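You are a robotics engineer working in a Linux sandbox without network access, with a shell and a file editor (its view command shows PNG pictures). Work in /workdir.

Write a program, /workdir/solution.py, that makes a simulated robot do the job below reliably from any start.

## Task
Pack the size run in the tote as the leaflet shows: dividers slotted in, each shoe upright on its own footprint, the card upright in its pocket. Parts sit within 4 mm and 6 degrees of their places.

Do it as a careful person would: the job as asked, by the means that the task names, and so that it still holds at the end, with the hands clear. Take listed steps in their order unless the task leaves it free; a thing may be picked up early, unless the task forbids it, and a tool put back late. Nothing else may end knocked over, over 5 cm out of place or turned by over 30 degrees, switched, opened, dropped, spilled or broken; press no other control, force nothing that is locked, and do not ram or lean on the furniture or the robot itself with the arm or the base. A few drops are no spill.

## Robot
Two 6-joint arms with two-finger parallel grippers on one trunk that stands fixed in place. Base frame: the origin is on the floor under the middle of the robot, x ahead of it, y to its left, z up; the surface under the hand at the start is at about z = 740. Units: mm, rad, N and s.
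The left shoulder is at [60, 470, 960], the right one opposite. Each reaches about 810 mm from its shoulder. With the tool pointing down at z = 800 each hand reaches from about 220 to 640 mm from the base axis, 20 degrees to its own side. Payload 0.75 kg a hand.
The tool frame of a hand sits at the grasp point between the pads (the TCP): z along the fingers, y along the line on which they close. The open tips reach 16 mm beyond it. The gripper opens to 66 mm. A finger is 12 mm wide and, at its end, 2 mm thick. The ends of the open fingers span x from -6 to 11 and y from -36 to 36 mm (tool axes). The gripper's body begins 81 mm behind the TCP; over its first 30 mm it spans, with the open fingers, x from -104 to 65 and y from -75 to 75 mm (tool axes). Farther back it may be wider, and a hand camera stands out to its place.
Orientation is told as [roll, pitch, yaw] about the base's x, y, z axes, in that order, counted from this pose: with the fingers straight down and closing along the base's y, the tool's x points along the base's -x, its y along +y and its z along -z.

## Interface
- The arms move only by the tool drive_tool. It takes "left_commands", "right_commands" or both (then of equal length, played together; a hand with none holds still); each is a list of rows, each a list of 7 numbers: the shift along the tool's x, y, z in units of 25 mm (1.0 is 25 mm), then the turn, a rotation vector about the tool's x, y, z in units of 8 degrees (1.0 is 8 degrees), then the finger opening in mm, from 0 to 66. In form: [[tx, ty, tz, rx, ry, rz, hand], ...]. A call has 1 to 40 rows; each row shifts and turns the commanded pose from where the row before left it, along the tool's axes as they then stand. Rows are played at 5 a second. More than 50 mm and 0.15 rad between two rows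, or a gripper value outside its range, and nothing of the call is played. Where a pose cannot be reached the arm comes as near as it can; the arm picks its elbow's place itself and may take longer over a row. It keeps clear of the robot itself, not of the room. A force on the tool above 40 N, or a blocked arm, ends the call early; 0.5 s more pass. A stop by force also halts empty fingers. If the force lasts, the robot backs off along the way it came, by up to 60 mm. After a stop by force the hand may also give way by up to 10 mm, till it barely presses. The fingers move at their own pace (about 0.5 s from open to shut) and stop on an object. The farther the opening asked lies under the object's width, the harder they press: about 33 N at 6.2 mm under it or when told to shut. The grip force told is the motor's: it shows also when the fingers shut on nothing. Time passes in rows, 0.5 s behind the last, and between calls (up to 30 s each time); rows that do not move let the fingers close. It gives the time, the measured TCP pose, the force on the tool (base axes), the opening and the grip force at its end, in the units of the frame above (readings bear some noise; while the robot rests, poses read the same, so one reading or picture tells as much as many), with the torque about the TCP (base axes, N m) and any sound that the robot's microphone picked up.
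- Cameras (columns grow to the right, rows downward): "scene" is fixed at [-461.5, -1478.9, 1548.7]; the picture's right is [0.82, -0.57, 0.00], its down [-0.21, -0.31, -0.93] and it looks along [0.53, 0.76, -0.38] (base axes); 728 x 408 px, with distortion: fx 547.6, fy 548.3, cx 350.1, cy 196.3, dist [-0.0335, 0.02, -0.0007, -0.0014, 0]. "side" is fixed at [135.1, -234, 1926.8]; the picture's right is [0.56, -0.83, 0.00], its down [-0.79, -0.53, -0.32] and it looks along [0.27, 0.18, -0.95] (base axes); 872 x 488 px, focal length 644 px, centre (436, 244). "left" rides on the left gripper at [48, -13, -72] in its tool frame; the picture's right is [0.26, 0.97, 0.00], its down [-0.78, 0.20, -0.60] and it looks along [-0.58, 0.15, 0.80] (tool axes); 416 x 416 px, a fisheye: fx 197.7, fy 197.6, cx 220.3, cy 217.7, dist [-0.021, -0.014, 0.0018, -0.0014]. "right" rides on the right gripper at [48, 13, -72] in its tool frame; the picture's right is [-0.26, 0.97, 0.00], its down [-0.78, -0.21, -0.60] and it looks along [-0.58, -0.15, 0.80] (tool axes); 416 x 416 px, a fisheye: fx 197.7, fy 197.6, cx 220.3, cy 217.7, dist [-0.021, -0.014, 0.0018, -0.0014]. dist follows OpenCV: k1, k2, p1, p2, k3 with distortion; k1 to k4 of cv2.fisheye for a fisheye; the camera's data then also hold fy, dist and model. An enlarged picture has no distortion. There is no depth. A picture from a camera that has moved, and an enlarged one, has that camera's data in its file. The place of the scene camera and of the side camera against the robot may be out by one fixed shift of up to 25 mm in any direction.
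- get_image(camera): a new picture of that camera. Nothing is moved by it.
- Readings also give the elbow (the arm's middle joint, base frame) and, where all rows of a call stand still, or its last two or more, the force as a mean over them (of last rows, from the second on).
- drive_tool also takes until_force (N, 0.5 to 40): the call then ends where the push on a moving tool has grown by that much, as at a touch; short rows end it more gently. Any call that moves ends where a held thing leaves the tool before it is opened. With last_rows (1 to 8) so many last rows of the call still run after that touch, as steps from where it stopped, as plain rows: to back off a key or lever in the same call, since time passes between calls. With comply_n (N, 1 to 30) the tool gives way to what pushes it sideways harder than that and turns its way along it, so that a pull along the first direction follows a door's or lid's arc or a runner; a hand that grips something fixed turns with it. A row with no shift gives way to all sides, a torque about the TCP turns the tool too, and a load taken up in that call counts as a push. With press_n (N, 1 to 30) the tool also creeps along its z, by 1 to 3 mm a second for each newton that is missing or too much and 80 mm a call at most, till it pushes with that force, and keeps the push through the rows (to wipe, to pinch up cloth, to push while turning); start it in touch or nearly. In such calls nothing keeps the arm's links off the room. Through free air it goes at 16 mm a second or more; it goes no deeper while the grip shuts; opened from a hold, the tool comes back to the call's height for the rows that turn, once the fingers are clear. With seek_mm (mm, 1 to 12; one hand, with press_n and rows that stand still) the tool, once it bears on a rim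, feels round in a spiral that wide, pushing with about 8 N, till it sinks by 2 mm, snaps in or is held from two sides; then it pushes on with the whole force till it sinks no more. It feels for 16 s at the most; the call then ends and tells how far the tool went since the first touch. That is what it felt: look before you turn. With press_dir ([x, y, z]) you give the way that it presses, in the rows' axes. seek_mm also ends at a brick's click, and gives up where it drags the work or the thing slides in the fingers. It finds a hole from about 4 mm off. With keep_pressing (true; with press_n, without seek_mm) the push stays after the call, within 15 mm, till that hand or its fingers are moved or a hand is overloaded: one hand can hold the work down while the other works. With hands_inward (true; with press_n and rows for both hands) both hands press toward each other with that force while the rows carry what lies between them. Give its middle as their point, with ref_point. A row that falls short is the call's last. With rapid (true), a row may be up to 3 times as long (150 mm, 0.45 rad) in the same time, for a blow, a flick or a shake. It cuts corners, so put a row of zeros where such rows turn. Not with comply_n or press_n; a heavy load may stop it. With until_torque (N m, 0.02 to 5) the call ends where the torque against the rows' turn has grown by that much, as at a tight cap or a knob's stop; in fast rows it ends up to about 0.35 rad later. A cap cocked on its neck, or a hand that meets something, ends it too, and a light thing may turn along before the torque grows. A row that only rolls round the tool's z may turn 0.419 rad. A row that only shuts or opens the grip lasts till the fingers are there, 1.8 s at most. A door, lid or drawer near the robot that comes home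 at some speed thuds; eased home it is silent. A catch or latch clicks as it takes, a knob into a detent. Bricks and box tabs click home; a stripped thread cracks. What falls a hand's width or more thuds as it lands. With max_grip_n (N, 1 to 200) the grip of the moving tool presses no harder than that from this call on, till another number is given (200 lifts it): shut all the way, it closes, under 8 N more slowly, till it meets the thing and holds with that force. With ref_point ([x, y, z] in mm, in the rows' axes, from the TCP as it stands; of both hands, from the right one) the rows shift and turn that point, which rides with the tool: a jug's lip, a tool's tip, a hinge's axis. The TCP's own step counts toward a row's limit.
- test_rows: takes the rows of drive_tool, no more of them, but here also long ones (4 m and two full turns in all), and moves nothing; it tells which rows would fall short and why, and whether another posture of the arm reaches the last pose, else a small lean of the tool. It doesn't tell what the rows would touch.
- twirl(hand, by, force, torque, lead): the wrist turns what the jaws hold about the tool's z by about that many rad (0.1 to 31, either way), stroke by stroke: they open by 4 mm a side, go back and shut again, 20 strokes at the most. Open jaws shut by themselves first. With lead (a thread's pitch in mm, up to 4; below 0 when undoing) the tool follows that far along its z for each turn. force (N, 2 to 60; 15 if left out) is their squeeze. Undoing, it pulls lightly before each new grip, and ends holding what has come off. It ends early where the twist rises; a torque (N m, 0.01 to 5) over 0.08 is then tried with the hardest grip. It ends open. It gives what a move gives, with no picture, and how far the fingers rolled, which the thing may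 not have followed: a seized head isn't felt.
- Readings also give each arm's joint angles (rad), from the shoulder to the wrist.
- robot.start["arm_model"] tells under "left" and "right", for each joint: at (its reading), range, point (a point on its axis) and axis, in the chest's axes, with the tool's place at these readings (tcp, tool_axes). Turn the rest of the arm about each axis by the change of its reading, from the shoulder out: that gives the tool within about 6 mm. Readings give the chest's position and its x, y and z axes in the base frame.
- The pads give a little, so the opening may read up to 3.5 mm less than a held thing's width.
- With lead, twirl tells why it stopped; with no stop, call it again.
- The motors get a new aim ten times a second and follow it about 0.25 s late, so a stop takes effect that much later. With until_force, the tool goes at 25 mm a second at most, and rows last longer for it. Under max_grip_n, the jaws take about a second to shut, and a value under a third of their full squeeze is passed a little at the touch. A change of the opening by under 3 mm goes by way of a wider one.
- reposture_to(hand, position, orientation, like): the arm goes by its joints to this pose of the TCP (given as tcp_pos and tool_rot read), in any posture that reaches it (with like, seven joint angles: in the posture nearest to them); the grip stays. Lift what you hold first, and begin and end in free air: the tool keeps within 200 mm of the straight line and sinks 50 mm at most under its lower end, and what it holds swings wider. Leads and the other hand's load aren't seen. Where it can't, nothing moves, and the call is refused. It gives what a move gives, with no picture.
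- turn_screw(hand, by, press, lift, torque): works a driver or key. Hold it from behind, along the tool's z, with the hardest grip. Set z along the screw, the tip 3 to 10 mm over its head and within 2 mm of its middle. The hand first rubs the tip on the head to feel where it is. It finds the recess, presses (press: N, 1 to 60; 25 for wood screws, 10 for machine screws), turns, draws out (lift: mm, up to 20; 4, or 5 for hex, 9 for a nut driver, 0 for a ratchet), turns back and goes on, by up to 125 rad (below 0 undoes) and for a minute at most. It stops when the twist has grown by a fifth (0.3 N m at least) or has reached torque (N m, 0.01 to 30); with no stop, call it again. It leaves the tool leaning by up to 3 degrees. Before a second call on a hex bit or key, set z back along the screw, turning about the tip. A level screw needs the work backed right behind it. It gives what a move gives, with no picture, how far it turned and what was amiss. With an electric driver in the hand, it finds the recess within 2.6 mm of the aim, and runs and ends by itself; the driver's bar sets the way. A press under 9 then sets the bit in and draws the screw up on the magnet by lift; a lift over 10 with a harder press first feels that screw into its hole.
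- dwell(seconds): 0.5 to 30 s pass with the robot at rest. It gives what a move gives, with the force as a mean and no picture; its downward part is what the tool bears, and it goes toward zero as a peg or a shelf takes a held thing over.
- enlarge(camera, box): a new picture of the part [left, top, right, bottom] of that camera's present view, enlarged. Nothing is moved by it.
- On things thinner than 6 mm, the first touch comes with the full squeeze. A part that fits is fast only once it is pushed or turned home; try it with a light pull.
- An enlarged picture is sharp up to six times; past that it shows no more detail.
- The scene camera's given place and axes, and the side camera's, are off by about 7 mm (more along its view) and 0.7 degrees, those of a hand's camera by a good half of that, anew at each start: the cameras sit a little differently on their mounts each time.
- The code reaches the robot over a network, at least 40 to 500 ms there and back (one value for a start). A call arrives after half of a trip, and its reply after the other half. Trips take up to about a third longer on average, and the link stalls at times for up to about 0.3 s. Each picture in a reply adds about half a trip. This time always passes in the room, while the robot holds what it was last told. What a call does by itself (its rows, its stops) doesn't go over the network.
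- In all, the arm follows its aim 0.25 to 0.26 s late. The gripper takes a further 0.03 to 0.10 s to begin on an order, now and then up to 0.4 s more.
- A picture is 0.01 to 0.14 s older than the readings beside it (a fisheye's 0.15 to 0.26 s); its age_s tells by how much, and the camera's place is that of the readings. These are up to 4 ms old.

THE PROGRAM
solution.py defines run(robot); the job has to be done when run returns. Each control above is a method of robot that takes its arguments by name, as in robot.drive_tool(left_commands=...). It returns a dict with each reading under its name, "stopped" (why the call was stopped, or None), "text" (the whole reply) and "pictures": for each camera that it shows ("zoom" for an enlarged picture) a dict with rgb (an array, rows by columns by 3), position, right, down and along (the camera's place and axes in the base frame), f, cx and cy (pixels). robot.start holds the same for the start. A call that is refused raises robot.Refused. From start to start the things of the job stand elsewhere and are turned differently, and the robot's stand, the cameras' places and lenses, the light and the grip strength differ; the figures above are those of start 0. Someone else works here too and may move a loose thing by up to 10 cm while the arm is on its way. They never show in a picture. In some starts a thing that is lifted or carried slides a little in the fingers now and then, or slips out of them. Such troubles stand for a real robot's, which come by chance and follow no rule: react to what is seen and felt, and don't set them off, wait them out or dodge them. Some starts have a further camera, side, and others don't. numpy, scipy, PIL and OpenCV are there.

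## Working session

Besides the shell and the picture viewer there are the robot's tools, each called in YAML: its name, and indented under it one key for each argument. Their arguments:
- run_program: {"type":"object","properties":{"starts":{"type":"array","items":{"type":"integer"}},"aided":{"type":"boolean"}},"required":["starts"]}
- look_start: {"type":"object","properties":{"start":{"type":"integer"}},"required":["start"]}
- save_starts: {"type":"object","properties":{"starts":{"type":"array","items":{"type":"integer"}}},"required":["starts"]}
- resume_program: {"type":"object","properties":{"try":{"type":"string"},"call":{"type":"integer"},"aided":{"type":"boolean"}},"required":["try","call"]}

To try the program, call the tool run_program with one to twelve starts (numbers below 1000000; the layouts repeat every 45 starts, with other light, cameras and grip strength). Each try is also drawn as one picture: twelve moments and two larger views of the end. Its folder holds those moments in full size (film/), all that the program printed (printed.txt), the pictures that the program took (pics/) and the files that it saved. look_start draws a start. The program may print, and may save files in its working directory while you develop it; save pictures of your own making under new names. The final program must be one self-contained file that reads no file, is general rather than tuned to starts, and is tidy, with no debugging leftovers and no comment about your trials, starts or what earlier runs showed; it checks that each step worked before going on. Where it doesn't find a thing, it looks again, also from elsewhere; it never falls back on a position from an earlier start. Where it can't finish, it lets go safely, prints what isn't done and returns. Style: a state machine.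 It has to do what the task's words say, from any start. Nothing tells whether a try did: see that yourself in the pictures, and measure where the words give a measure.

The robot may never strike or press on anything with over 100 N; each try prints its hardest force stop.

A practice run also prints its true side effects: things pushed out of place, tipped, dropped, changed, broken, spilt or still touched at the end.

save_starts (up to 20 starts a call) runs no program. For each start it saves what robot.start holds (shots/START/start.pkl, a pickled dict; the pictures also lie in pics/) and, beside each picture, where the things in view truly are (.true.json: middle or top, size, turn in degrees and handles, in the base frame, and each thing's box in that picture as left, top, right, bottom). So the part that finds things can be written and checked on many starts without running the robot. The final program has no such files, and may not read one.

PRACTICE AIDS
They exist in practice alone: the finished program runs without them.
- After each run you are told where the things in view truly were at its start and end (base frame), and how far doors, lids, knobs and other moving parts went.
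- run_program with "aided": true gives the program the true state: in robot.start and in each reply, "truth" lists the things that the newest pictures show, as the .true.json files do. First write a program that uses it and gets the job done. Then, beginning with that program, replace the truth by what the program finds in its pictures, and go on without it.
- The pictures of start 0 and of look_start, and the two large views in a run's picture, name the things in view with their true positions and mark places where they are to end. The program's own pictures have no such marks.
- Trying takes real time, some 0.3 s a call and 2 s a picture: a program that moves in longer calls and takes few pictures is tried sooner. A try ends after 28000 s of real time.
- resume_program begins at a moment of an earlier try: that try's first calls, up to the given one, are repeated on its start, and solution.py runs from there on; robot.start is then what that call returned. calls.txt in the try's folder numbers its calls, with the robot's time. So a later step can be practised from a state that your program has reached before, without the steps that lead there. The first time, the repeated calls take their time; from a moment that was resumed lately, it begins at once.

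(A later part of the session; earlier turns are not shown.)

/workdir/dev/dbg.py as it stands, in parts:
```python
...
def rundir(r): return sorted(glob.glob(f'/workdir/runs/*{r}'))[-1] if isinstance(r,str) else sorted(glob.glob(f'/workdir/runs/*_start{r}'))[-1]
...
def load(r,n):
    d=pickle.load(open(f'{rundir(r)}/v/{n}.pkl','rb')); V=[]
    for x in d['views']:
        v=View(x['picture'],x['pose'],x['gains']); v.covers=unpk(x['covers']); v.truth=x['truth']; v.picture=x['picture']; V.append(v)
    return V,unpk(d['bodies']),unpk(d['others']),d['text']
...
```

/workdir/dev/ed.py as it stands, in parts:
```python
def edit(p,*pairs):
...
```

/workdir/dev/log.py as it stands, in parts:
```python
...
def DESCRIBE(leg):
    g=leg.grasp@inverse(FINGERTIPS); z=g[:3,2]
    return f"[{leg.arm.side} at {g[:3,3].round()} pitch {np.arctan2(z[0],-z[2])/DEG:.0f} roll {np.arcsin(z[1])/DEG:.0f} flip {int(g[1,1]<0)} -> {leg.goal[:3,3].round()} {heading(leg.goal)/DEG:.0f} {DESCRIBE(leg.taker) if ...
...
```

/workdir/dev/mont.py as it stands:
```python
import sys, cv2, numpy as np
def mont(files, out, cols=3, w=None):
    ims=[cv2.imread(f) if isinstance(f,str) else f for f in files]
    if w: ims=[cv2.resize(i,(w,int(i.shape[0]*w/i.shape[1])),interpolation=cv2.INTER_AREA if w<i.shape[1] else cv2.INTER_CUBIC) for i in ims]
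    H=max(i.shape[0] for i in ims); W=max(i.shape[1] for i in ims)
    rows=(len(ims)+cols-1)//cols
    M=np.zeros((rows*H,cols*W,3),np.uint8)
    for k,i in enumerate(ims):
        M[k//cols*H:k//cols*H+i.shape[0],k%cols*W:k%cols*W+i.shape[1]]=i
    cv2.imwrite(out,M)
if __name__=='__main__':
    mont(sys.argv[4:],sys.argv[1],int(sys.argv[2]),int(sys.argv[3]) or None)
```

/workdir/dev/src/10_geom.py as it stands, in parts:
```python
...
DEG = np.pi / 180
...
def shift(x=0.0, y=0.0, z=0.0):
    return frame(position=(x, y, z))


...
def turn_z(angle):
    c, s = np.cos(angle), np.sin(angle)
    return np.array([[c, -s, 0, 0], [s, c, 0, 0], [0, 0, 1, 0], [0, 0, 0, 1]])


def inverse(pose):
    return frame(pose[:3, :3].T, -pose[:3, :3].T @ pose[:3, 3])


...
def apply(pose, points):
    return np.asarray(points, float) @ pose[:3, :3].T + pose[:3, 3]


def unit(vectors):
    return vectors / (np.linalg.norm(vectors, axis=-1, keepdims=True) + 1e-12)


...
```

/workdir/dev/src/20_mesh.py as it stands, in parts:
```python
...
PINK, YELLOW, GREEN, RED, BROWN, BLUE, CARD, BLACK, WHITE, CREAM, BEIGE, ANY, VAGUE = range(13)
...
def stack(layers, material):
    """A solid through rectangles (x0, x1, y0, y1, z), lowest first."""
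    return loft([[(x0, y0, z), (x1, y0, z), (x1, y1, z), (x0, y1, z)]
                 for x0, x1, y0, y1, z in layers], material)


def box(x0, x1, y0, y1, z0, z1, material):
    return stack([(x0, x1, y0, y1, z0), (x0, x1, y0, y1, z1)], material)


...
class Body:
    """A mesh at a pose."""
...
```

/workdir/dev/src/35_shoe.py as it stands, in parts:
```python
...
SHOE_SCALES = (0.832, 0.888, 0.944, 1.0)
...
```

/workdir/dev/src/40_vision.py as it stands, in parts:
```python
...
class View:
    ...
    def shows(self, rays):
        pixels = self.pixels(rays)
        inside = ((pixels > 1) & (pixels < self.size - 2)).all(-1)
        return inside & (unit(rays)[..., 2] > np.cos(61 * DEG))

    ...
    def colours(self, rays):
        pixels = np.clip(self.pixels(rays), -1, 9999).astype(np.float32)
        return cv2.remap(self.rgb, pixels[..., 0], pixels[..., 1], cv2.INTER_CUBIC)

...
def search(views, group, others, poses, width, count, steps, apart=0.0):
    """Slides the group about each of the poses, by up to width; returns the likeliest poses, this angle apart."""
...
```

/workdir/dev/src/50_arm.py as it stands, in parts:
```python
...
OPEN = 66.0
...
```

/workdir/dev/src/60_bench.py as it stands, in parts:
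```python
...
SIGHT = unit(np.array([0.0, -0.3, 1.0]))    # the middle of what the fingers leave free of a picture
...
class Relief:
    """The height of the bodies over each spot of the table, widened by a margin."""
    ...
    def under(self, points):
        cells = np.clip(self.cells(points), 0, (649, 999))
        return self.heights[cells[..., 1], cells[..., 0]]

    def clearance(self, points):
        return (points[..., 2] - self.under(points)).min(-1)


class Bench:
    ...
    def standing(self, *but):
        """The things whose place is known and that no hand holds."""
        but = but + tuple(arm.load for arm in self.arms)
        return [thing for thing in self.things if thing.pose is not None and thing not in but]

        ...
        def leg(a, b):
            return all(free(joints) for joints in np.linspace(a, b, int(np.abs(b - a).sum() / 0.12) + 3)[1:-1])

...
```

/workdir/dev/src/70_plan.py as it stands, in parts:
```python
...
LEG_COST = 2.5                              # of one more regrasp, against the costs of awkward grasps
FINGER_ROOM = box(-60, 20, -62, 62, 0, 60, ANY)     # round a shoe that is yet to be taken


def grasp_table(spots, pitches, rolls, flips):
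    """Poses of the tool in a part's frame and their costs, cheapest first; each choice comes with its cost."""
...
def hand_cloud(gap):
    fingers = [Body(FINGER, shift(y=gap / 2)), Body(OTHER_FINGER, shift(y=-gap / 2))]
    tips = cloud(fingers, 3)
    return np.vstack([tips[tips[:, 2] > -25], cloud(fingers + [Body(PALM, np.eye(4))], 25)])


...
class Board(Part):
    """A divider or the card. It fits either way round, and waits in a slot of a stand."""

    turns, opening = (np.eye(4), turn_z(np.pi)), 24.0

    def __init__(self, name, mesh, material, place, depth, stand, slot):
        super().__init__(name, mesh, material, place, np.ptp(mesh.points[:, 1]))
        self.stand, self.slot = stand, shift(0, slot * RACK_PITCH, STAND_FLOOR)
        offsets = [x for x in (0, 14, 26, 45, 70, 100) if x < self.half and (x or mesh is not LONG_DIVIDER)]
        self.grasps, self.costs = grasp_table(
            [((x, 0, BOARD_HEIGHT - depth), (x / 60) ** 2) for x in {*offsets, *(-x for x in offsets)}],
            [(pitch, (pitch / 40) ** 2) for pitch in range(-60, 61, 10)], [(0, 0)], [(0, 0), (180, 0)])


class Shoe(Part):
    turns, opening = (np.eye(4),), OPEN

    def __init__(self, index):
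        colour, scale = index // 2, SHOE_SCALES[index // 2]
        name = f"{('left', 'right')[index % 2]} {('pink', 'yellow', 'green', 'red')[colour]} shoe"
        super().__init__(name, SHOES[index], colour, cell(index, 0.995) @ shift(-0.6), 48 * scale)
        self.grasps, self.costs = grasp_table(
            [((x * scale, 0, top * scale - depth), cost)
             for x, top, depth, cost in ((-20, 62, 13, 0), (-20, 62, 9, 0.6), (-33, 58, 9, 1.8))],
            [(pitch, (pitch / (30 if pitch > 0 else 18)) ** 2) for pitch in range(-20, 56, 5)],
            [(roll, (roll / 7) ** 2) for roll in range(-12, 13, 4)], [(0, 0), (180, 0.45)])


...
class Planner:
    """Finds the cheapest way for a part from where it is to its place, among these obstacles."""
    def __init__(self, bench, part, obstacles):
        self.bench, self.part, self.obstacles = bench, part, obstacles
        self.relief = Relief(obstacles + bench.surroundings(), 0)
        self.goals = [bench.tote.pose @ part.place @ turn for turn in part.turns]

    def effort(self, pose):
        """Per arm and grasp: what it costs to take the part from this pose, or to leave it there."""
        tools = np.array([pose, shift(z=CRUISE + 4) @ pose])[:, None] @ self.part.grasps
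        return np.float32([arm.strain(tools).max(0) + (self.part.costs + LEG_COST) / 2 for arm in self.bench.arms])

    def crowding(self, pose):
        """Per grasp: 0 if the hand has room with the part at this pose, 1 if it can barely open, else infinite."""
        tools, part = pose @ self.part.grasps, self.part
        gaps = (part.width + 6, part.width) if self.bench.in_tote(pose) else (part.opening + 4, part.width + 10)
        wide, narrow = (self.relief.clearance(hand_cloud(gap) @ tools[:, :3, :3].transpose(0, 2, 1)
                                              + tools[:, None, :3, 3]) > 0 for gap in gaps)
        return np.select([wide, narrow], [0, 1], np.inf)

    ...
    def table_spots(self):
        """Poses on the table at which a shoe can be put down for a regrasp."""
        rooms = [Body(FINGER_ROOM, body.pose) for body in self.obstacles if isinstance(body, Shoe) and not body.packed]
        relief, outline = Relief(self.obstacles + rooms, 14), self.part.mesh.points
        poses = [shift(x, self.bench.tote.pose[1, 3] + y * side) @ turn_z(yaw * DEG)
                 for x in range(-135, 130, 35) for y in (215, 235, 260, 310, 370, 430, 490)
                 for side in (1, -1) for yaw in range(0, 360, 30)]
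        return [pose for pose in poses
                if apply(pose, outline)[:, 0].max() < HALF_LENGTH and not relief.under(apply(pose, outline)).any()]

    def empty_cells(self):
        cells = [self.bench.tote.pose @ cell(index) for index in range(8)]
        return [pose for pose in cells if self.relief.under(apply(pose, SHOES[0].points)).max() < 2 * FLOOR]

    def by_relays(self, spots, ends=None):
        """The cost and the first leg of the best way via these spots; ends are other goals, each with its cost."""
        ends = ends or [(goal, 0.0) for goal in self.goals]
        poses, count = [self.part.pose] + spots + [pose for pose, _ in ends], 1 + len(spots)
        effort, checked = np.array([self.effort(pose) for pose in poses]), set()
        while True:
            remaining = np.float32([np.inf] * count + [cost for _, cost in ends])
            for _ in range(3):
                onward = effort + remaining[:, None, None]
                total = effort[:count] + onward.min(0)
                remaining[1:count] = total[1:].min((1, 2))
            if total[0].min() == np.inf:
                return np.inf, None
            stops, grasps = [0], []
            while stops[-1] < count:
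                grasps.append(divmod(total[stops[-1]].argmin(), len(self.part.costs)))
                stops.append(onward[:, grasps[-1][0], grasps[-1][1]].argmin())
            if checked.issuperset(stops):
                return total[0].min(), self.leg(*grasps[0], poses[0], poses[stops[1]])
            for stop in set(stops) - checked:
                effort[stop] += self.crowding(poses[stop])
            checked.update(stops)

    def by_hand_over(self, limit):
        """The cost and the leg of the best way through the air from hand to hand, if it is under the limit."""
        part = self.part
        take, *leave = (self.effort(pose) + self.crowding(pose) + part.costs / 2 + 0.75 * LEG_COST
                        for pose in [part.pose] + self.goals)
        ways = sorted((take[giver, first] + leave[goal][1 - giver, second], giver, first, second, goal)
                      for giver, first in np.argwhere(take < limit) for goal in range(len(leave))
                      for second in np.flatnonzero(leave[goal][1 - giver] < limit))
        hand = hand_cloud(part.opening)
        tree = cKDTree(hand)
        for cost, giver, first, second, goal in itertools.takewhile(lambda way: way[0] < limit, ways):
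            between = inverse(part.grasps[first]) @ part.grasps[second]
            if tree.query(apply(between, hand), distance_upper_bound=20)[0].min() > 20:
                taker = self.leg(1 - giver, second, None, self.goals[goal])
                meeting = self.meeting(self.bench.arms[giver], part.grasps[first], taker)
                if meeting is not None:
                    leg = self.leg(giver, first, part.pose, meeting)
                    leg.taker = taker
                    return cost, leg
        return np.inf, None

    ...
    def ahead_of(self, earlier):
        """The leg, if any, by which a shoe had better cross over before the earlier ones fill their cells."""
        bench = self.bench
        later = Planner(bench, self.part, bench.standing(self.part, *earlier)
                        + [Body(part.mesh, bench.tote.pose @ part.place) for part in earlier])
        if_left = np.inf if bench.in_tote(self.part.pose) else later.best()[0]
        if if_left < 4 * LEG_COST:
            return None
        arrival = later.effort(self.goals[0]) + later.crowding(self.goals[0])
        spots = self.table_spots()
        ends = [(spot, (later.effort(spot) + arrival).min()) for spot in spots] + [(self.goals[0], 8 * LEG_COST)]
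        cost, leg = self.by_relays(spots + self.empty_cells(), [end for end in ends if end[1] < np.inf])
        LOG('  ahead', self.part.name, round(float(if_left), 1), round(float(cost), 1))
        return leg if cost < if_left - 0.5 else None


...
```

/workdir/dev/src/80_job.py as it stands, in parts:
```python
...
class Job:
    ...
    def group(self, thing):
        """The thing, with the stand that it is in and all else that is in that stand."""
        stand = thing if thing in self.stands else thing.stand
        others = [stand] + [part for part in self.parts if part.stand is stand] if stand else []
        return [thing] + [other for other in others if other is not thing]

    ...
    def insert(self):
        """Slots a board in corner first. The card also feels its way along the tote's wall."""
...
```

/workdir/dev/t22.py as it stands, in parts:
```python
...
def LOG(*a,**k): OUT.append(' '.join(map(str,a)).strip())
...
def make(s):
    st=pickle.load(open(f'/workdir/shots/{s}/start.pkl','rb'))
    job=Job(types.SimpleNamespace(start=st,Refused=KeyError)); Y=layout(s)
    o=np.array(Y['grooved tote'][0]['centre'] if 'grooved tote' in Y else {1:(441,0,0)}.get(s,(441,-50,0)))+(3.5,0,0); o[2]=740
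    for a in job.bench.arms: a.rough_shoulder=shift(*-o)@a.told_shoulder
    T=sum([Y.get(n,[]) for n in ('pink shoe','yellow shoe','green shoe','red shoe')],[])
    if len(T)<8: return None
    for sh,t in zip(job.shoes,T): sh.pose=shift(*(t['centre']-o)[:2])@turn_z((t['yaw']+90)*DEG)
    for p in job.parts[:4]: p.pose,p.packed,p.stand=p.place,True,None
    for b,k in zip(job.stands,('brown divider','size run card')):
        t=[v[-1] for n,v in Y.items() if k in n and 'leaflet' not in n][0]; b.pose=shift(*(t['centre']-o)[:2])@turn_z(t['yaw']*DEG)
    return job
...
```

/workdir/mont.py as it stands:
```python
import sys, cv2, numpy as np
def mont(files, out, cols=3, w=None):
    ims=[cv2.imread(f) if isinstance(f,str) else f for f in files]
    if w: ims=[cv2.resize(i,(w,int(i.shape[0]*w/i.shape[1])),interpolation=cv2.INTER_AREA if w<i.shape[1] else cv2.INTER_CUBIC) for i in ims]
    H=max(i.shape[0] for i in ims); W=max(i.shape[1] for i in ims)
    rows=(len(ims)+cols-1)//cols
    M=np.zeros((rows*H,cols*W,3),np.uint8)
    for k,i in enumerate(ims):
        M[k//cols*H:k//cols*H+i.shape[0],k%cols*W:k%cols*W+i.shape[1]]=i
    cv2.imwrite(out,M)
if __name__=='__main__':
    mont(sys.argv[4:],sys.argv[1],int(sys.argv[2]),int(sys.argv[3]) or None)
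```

```bash
cd /workdir/dev && cat > t23.py <<'EOF'
from t22 import *
for s in (7,11,0,16,3):
    job=make(s)
    for i in (0,4,5,6):
        p=job.shoes[i]; sc=SHOE_SCALES[i//2]
        p.grasps,p.costs=grasp_table([((x*sc,0,top*sc-depth),cost) for x,top,depth,cost in ((-20,62,6,1.2),)],[(pitch,(pitch/(30 if pitch>0 else 18))**2) for pitch in range(-20,56,5)],[(roll,(roll/7)**2) for roll in range(-12,13,4)],[(0,0),(180,.45)])
        pl=Planner(job.bench,p,job.bench.standing(p,*job.shoes[:i])+[Body(q.mesh,q.place) for q in job.shoes[:i]])
        e=pl.effort(pl.goals[0]); tools=pl.goals[0]@p.grasps
        c=[pl.relief.clearance(hand_cloud(p.width+g)@tools[:,:3,:3].transpose(0,2,1)+tools[:,None,:3,3]) for g in (0,5)]
        for a,arm in enumerate(job.bench.arms):
            ok=np.flatnonzero(e[a]<np.inf)
            if len(ok): 
                print(s,i,arm.side,len(ok),[ (round(float(e[a,k]),1),round(float(c[0][k]),1),round(float(c[1][k]),1),DESCRIBE(pl.leg(a,k,None,pl.goals[0])).split(']')[1].split('->')[0]) for k in (min(ok,key=lambda k:e[a,k]),max(ok,key=lambda k:c[0][k]))])
EOF
python3 t23.py | sed 's/  */ /g'; cat grip.py | head -30
```

```text
7 0 left 191 [(1.9, 8.1, 3.0, ' pitch 10 roll 0 flip 0 '), (2.8, 11.0, 6.8, ' pitch 0 roll 4 flip 0 ')]
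7 0 right 146 [(2.2, 2.2, -2.2, ' pitch 25 roll 0 flip 0 '), (3.3, 11.0, 6.8, ' pitch 0 roll 4 flip 0 ')]
7 4 left 53 [(3.3, -7.7, -10.6, ' pitch 45 roll -4 flip 0 '), (4.0, 0.3, -3.8, ' pitch 45 roll 4 flip 0 ')]
7 4 right 16 [(4.3, -10.2, -10.2, ' pitch 50 roll 8 flip 0 '), (4.4, -3.0, -6.0, ' pitch 45 roll 8 flip 0 ')]
7 5 right 93 [(2.7, 2.6, -1.1, ' pitch 35 roll 4 flip 0 '), (3.5, 10.6, 6.2, ' pitch 25 roll 0 flip 0 ')]
7 6 right 143 [(2.1, 13.5, 8.9, ' pitch 20 roll 0 flip 0 '), (2.8, 16.7, 12.0, ' pitch 10 roll 0 flip 1 ')]
11 0 left 194 [(1.9, 9.6, 4.4, ' pitch 5 roll 0 flip 0 '), (2.5, 11.0, 6.8, ' pitch 0 roll 4 flip 0 ')]
11 0 right 37 [(3.7, -5.1, -6.6, ' pitch 45 roll 4 flip 0 '), (4.0, -0.6, -2.5, ' pitch 35 roll 4 flip 0 ')]
11 4 left 57 [(3.2, -7.7, -10.6, ' pitch 45 roll -4 flip 0 '), (4.1, 2.4, -1.4, ' pitch 40 roll 4 flip 0 ')]
11 5 right 11 [(4.6, -18.9, -18.9, ' pitch 55 roll 8 flip 0 '), (5.2, -6.2, -9.1, ' pitch 45 roll 12 flip 0 ')]
11 6 right 76 [(3.0, 4.2, 0.8, ' pitch 40 roll 4 flip 0 '), (3.7, 8.7, 5.3, ' pitch 30 roll 0 flip 1 ')]
0 0 left 218 [(1.9, 10.9, 5.6, ' pitch 0 roll 0 flip 0 '), (2.0, 11.0, 6.8, ' pitch 0 roll 4 flip 0 ')]
0 0 right 64 [(3.0, -0.6, -2.5, ' pitch 35 roll 4 flip 0 '), (3.4, 3.5, 1.2, ' pitch 25 roll 4 flip 0 ')]
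0 4 left 101 [(2.6, 0.5, -3.2, ' pitch 35 roll 0 flip 0 '), (3.2, 6.3, 2.3, ' pitch 30 roll 4 flip 0 ')]
0 5 left 25 [(3.9, -1.8, -4.4, ' pitch 50 roll -4 flip 0 '), (4.1, 0.3, -2.6, ' pitch 45 roll -4 flip 0 ')]
0 5 right 42 [(3.5, -1.1, -4.1, ' pitch 45 roll 4 flip 0 '), (4.0, 4.5, 1.1, ' pitch 40 roll 0 flip 0 ')]
0 6 right 114 [(2.4, 10.1, 6.0, ' pitch 30 roll 0 flip 0 '), (3.0, 13.5, 8.9, ' pitch 20 roll 0 flip 0 ')]
16 0 left 135 [(2.3, -0.9, -5.1, ' pitch 20 roll -4 flip 0 '), (3.2, 8.1, 3.0, ' pitch 10 roll 0 flip 0 ')]
16 0 right 194 [(1.9, 9.6, 4.4, ' pitch 5 roll 0 flip 0 '), (2.0, 11.0, 6.8, ' pitch 0 roll 4 flip 0 ')]
16 4 left 12 [(4.6, -26.9, -26.9, ' pitch 55 roll -8 flip 0 '), (5.3, -12.8, -14.7, ' pitch 40 roll -12 flip 0 ')]
16 4 right 63 [(3.1, 2.4, -1.4, ' pitch 40 roll 4 flip 0 '), (3.7, 6.3, 2.3, ' pitch 30 roll 4 flip 0 ')]
16 5 right 126 [(2.3, 10.6, 6.2, ' pitch 25 roll 0 flip 0 '), (3.0, 14.0, 9.1, ' pitch 15 roll 0 flip 0 ')]
16 6 right 162 [(2.0, 16.4, 11.3, ' pitch 10 roll 0 flip 0 '), (3.0, 18.7, 13.3, ' pitch 0 roll 0 flip 0 ')]
3 0 left 222 [(1.9, 10.9, 5.6, ' pitch 0 roll 0 flip 0 '), (2.0, 11.0, 6.8, ' pitch 0 roll 4 flip 0 ')]
3 4 left 153 [(2.0, 8.4, 3.6, ' pitch 15 roll 0 flip 0 '), (3.3, 13.0, 8.2, ' pitch 5 roll 4 flip 0 ')]
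3 5 left 114 [(2.4, 8.7, 4.6, ' pitch 30 roll 0 flip 0 '), (3.0, 12.4, 7.7, ' pitch 20 roll 0 flip 0 ')]
3 6 left 45 [(3.5, 0.9, -2.1, ' pitch 45 roll -4 flip 0 '), (4.1, 6.3, 2.9, ' pitch 40 roll 0 flip 0 ')]
3 6 right 26 [(3.9, 0.4, -2.2, ' pitch 50 roll 4 flip 0 '), (4.1, 2.3, -0.7, ' pitch 45 roll 4 flip 0 ')]
import sys; sys.path.insert(0,'dev')
from rect import *
V=pickle.load(open('tmp/V.pkl','rb')); _,c,Rc=V[14,'side',0]; C=np.array([394.5,-100,740])
O=pickle.load(open('runs/007_start14/data.pkl','rb')); ims=[];im2=[]
for o in O:
    q=ik('left',*pose(o['r'],'left')); qr=qread(o['r'],'left')
    if qr[4]<0: q=q*[1,1,1,1,-1,1]+[0,0,0,np.pi,0,np.pi]
    p,R=fk('left',q+np.radians([-0.45,-0.05,-0.27,0.87,0.22,-0.87])); v=(o['pic'],(c+C-p)@R,R.T@Rc); print(o['k'],v[1])
    b=ex if o['k']==1 else ey
    if o['s']==45 and (o['k'],o['g']) in ((0,66),(1,0),(0,0)): ims.append(rect(v,[0,0,0],b,ez,(-75,75) if o['g'] else (-45,45),(-90,25),k=5))
    if o['s']==125 and (o['k'],o['g']) in ((0,66),(1,0)): im2.append(rect(v,[0,0,0],b,ez,(-130,110),(-250,25),k=2.5,grid=10))
cv2.imwrite('tmp/a.png',np.hstack(ims)); cv2.imwrite('tmp/b.png',np.hstack(im2))
```

```bash
cd /workdir && python3 - <<'EOF'
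import cv2,numpy as np,glob
ims=[cv2.imread(glob.glob(f'shots/{s}/pics/*scene.png')[0]) for s in (2,7,3,13)]
ims=[cv2.resize(i,(728,408)) for i in ims]
cv2.imwrite('tmp/a.png',np.vstack([np.hstack(ims[:2]),np.hstack(ims[2:])]))
EOF
```

```text
(no output)
```

View /workdir/tmp/a.png

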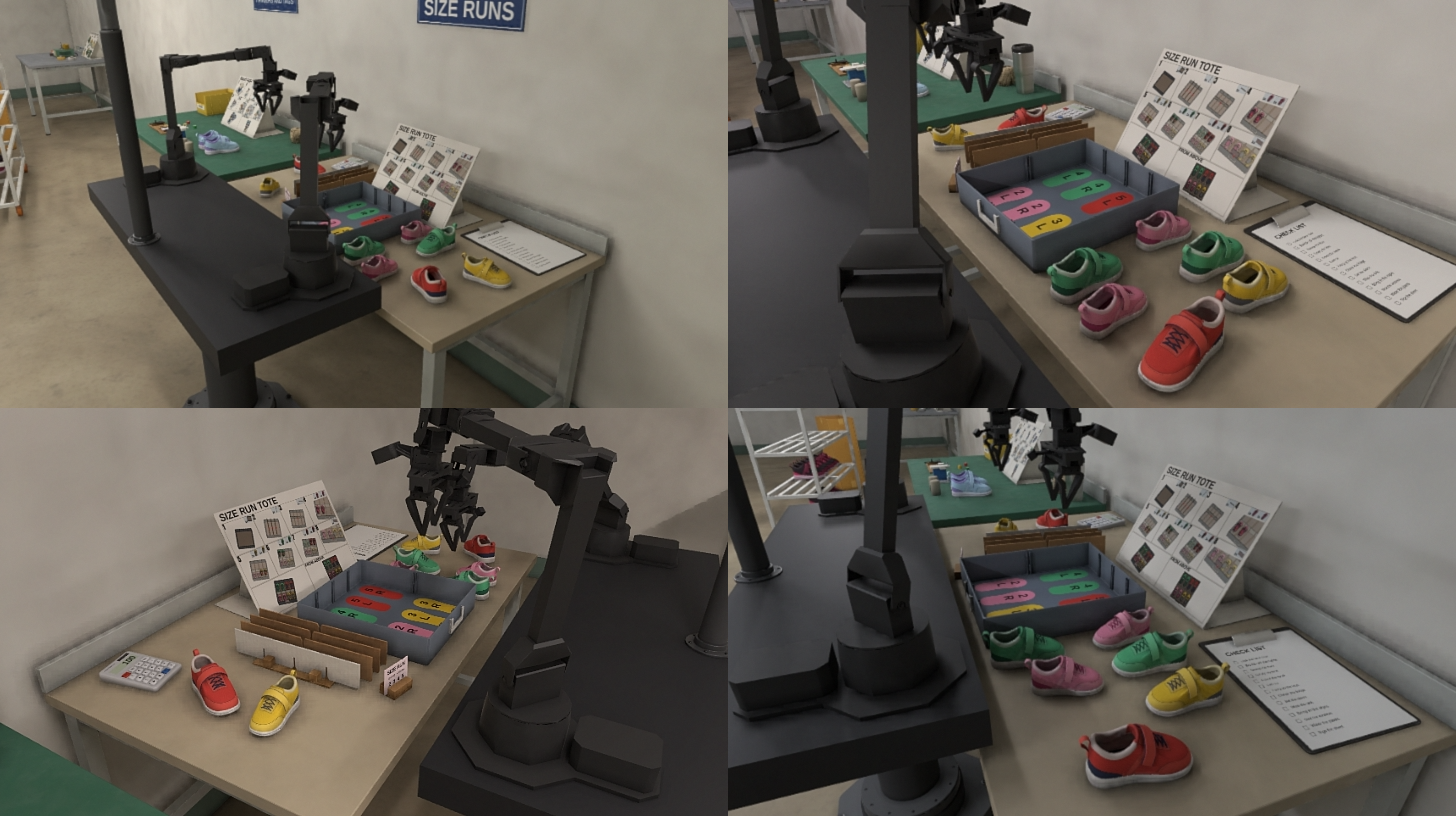

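```bash
cd /workdir/dev && cat > t24.py <<'EOF'
from dbg import *
import re
ims=[]
for r in sys.argv[1:]:
    n=int(re.search(r'survey \[v(\d+)\]',open(rundir(r)+'/log.txt').read()).group(1)); V=load(r,n)[0]
    X,Y=np.meshgrid(np.arange(480,-330,-2.),np.arange(900,-900,-2.),indexing='ij'); P=np.stack([X,Y,0*X],-1)
    best=np.zeros(X.shape); im=np.zeros(P.shape)
    for v in V:
        rays=unit(apply(inverse(v.pose),P)); w=v.shows(rays)*(rays@SIGHT); c=v.colours(rays); w=w*(c.max(-1)>45)
        im[w>best]=c[w>best]; best=np.maximum(w,best)
    im=np.clip(im[...,::-1],0,255).astype(np.uint8).copy()
    for y in range(-800,900,100): cv2.line(im,((900-y)//2,0),((900-y)//2,405),(0,255,255),1); cv2.putText(im,str(y),((900-y)//2+2,12),0,.35,(0,255,255))
    for x in range(-300,500,100): cv2.line(im,(0,(480-x)//2),(900,(480-x)//2),(0,255,255),1); cv2.putText(im,str(x),(2,(480-x)//2-2),0,.35,(0,255,255))
    ims.append(im)
cv2.imwrite('../tmp/a.png',np.vstack(ims))
EOF
python3 t24.py 019_start2 019_start3
```

```text
(no output)
```

View /workdir/tmp/a.png

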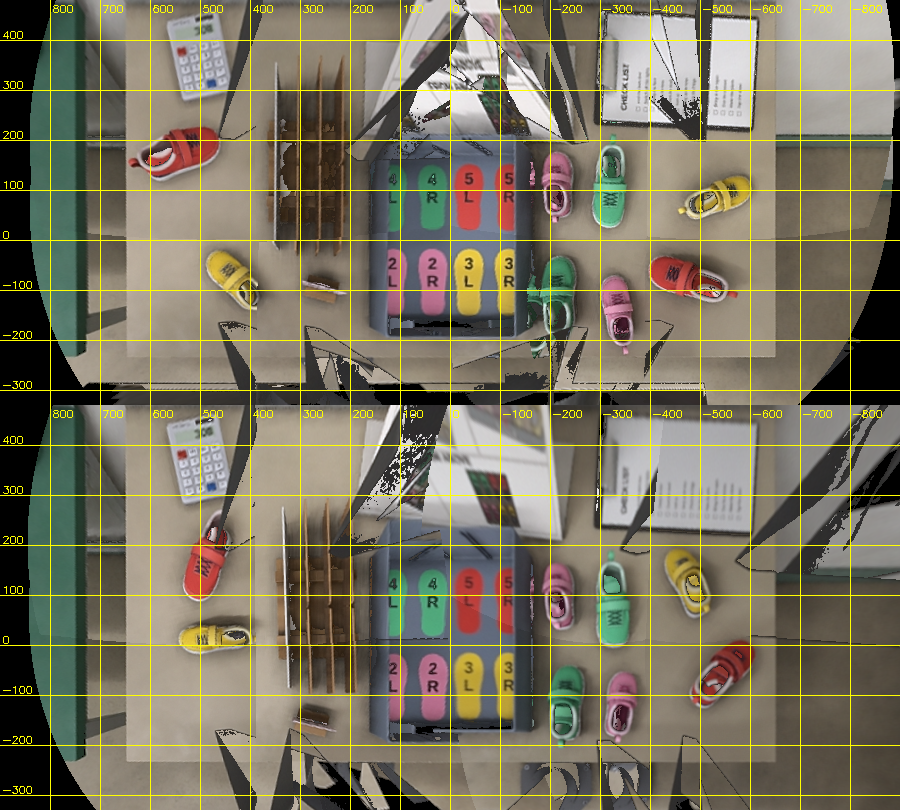

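```bash
cd /workdir
cat > /tmp/e.py <<'EOF'
import sys; sys.path.insert(0,'/workdir/dev')
from ed import edit
edit('70_plan.py',
('FINGER_ROOM = box(-60, 20, -62, 62, 0, 60, ANY)     # round a shoe that is yet to be taken\n','FINGER_ROOM = box(-45, 5, -50, 50, 0, 60, ANY)      # round a shoe that is yet to be taken\nWORKTOP = np.array([(-220, -630), (195, 630)])      # the part of the table on which shoes may be put down\n'),
('''    turns, opening = (np.eye(4), turn_z(np.pi)), 24.0''','''    turns, drops, opening = (np.eye(4), turn_z(np.pi)), (0,), 24.0'''),
('''class Shoe(Part):
    turns, opening = (np.eye(4),), OPEN''','''class Shoe(Part):
    """Where slanting fingers have no room in a cell, they let go one of the drops over its floor."""

    turns, drops, opening = (np.eye(4),), (0, 3, 6, 10), OPEN'''),
('(-20, 62, 9, 0.6), (-33, 58, 9, 1.8))','(-20, 62, 9, 0.5), (-20, 62, 6, 1.4))'),
('''        self.goals = [bench.tote.pose @ part.place @ turn for turn in part.turns]
''','''        self.goals = [(bench.tote.pose @ part.place @ turn @ shift(z=drop), drop / 2.5)
                      for turn in part.turns for drop in part.drops]
'''),
('''        relief, outline = Relief(self.obstacles + rooms, 14), self.part.mesh.points
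''','''    def empty_cells''','''        relief, spots = Relief(self.obstacles + rooms, 12), {}
        for x, y, side, yaw in itertools.product(range(150, -181, -30), range(615, 214, -20), (1, -1), range(0, 360, 30)):
            pose = shift(x, self.bench.tote.pose[1, 3] + y * side) @ turn_z(yaw * DEG)
            points = apply(pose, self.part.mesh.points)[:, :2]
            if (points == np.clip(points, *WORKTOP)).all() and not relief.under(points).any():
                spots[x // 90, y // 80, side, yaw] = pose
        return list(spots.values())

'''),
('''        ends = ends or [(goal, 0.0) for goal in self.goals]
''','''        ends = ends or self.goals
'''),
('''                        for pose in [part.pose] + self.goals)''','''                        for pose in [part.pose] + [goal for goal, _ in self.goals])'''),
('''None, self.goals[goal])''','''None, self.goals[goal][0])'''),
('''        arrival = later.effort(self.goals[0]) + later.crowding(self.goals[0])
''','''        LOG('  ahead\'''','''        arrival = np.min([later.effort(goal) + later.crowding(goal) + cost for goal, cost in self.goals], 0)
        spots = self.table_spots()
        ends = [(spot, (later.effort(spot) + arrival).min()) for spot in spots]
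        ends += [(goal, cost + 6 * LEG_COST) for goal, cost in self.goals]
        cost, leg = self.by_relays(spots + self.empty_cells(), [end for end in ends if end[1] < np.inf])
'''))
EOF
python3 /tmp/e.py; cat dev/ed.py; cd dev; sed -i "s/for b,k in zip(job.stands,('brown divider','size run card')):/for b,k in zip(job.stands,('white divider','size run card')):/; s/@turn_z(t\['yaw'\]\*DEG)$/@turn_z(t['yaw']*DEG)@shift(0,-54*('white' in k))/" t22.py
(python3 t22.py 1 3 11 13 > /tmp/a.txt &  python3 t22.py 2 7 14 16 > /tmp/b.txt; wait); cat /tmp/a.txt /tmp/b.txt | sed 's/ shoe//g; s/  */ /g; s/ahead [a-z]* [a-z]*//; s/flip 0//; s/pitch//; s/roll//'
```

```text
def edit(p,*pairs):
    p='/workdir/dev/src/'+p; s=open(p).read()
    for pr in pairs:
        if len(pr)==3:
            assert s.count(pr[0])==1,(p,pr[0],s.count(pr[0]))
            i=s.index(pr[0]); j=s.index(pr[1],i+1) if pr[1] else len(s); s=s[:i]+pr[2]+s[j:]
        else:
            assert s.count(pr[0])==1,(p,pr[0],s.count(pr[0])); s=s.replace(*pr)
    open(p,'w').write(s)
start 1
 left green [right at [-19. 0. 46.]  0  0  -> [-86. -40. 4.] 0 ]  13.4 8.9
 left green [left at [-19. 0. 46.]  15  0  -> [ 90. 595. 0.] 0 ]  inf 6.4
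 right green [right at [-19. 0. 46.]  0  0  -> [-86. -40. 4.] 0 ]  10.8 9.3
 right green [left at [-19. 0. 46.]  15  0  -> [ 0. 495. 0.] 90 ]  inf 6.8
 right red [left at [-20. 0. 49.]  0  0  -> [-86. 40. 4.] 0 ]  inf 8.7
 right red [right at [-20. 0. 49.]  15  0  -> [ 90. -355. 0.] 30 ]  inf 6.2
 left pink [right at [-17. 0. 39.]  15  0  -> [-86. 40. 4.] 0 ] cost 6.0
 legs 15 36 s
start 3
 right red [left at [-20. 0. 49.]  -10  -4  -> [-86. -40. 4.] 0 ]  14.1 13.5
 right red [right at [-20. 0. 49.]  15  0  -> [ 90. -595. 0.] 0 ]  inf 8.3
 left pink [right at [-17. 0. 39.]  15  0  -> [-86. -40. 4.] 0 ] cost 6.2
 right pink [right at [-17. 0. 39.]  15  0  -> [-86. -40. 4.] 0 ] cost 5.6
 left green [right at [-19. 0. 46.]  0  0  -> [-180. -255. 0.] -90 ] cost 9.5
 left green [left at [-19. 0. 50.]  35  4  -> [ 85. 121. 4.] 0 ] cost 7.0
 right green [right at [-19. 0. 46.]  -5  0  -> [-180. -255. 0.] -90 ] cost 9.1
 right green [left at [-19. 0. 53.]  40  0  -> [85. 40. 4.] 0 ] cost 6.5
 left red [right at [-20. 0. 56.]  45  4  -> [ 85. -40. 4.] 0 ] cost 8.4
 right red [right at [-20. 0. 53.]  30  0  -> [ 85. -121. 4.] 0 ] cost 5.3
 legs 14 87 s
start 11
 left yellow [left at [-18. 0. 42.]  15  0  -> [-86. 40. 4.] 0 ]  11.5 9.6
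 left yellow [right at [-18. 0. 42.]  15  0  -> [ 0. -595. 0.] 0 ]  inf 5.7
 left green [right at [-19. 0. 46.]  20  0  -> [-86. 40. 4.] 0 ]  inf 14.8
 left green [left at [-19. 0. 46.]  20  0  -> [ 90. 415. 0.] 30 ]  inf 11.7
 right red [left at [-20. 0. 49.]  -10  0  -> [ 0. 575. 0.] 0 ]  inf 14.0
 right red [left at [-20. 0. 49.]  25  0  -> [-86. 40. 4.] 0 ]  inf 11.0
 right red [right at [-20. 0. 49.]  20  0  -> [ -90. -235. 0.] 150 ]  inf 7.5
 left pink [right at [-17. 0. 39.]  15  0  -> [-86. 40. 4.] 0 ] cost 8.3
 left pink [left at [-17. 0. 43.]  20  0  -> [-87. 121. 4.] 0 ] cost 5.1
 right yellow [right at [-18. 0. 46.]  -15  -4  -> [ -87. -121. 4.] 0 ] cost 4.6
 left green [left at [-19. 0. 53.]  45  4  -> [ 85. 121. 4.] 0 ] cost 8.1
 right green [right at [-19. 0. 46.]  -15  0 flip 1 -> [ 0. -575. 0.] 30 ] cost 17.7
 right green [right at [-19. 0. 53.]  45  12  -> [85. 40. 14.] 0 ] cost 14.0
 right green [right at [-19. 0. 53.]  45  12  -> [85. 40. 14.] 0 ] cost 14.8
 right green [right at [-19. 0. 53.]  45  12  -> [85. 40. 14.] 0 ] cost 14.8
 right green [right at [-19. 0. 53.]  45  12  -> [85. 40. 14.] 0 ] cost 14.8
 right green [right at [-19. 0. 53.]  45  12  -> [85. 40. 14.] 0 ] cost 14.8
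 right green [right at [-19. 0. 53.]  45  12  -> [85. 40. 14.] 0 ] cost 14.8
 right green [right at [-19. 0. 53.]  45  12  -> [85. 40. 14.] 0 ] cost 14.8
 right green [right at [-19. 0. 53.]  45  12  -> [85. 40. 14.] 0 ] cost 14.8
 right green [right at [-19. 0. 53.]  45  12  -> [85. 40. 14.] 0 ] cost 14.8
 right green [right at [-19. 0. 53.]  45  12  -> [85. 40. 14.] 0 ] cost 14.8
 right green [right at [-19. 0. 53.]  45  12  -> [85. 40. 14.] 0 ] cost 14.8
 legs 25 109 s
start 13
 left yellow [left at [-18. 0. 42.]  0  0  -> [-90. 255. 0.] 90 ] cost 5.6
 right red [left at [-20. 0. 49.]  0  0  -> [-90. 275. 0.] 90 ] cost 6.5
 legs 10 20 s
start 2
 left yellow [left at [-18. 0. 42.]  0  0  -> [-180. 255. 0.] 90 ] cost 6.4
 left green [right at [-19. 0. 50.]  35  4  -> [ 85. 121. 4.] 0 ] cost 6.6
 right red [left at [-20. 0. 49.]  0  0  -> [-180. 275. 0.] 90 ] cost 7.4
 right red [right at [-20. 0. 49.]  30  -4  -> [ 85. -121. 4.] 0 ] cost 4.9
 legs 10 37 s
start 7
 left yellow [left at [-18. 0. 42.]  5  4  -> [-86. 122. 4.] 0 ]  11.4 9.3
 left yellow [right at [-18. 0. 42.]  5  4  -> [ 90. -515. 0.] 0 ]  inf 6.1
 left green [right at [-19. 0. 46.]  0  0  -> [ 90. -495. 0.] -90 ] cost 13.0
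 left green [right at [-19. 0. 53.]  45  8  -> [ 85. 121. 7.] 0 ] cost 10.5
 left green [left at [-19. 0. 53.]  45  4  -> [ 85. 121. 4.] 0 ] cost 10.3
 right green [right at [-19. 0. 50.]  25  0  -> [85. 40. 4.] 0 ] cost 4.9
 right red [left at [-20. 0. 49.]  -20  0 flip 1 -> [-180. 335. 0.] 90 ] cost 13.4
 right red [right at [-20. 0. 49.]  50  -4  -> [ 90. -335. 0.] 90 ] cost 9.1
 legs 14 79 s
start 14
 left yellow [left at [-18. 0. 42.]  0  0  -> [-60. 255. 0.] 90 ] cost 7.1
 left yellow [right at [-18. 0. 46.]  30  0  -> [-87. -40. 4.] 0 ] cost 4.6
 left green [right at [-19. 0. 46.]  20  4  -> [ 85. 121. 4.] 0 ] cost 5.4
 right red [left at [-20. 0. 49.]  0  0  -> [-60. 275. 0.] 90 ] cost 8.4
 right red [right at [-20. 0. 49.]  30  -4  -> [ 85. -121. 4.] 0 ] cost 5.9
 legs 10 24 s
start 16
 left yellow [left at [-18. 0. 42.]  -10  0  -> [-150. 235. 0.] 30 ] cost 6.0
 left green [right at [-19. 0. 53.]  35  0  -> [ 85. 121. 4.] 0 ] cost 8.3
 right red [left at [-20. 0. 49.]  -10  4  -> [-120. 235. 0.] 30 ] cost 7.6
 legs 10 31 s
```

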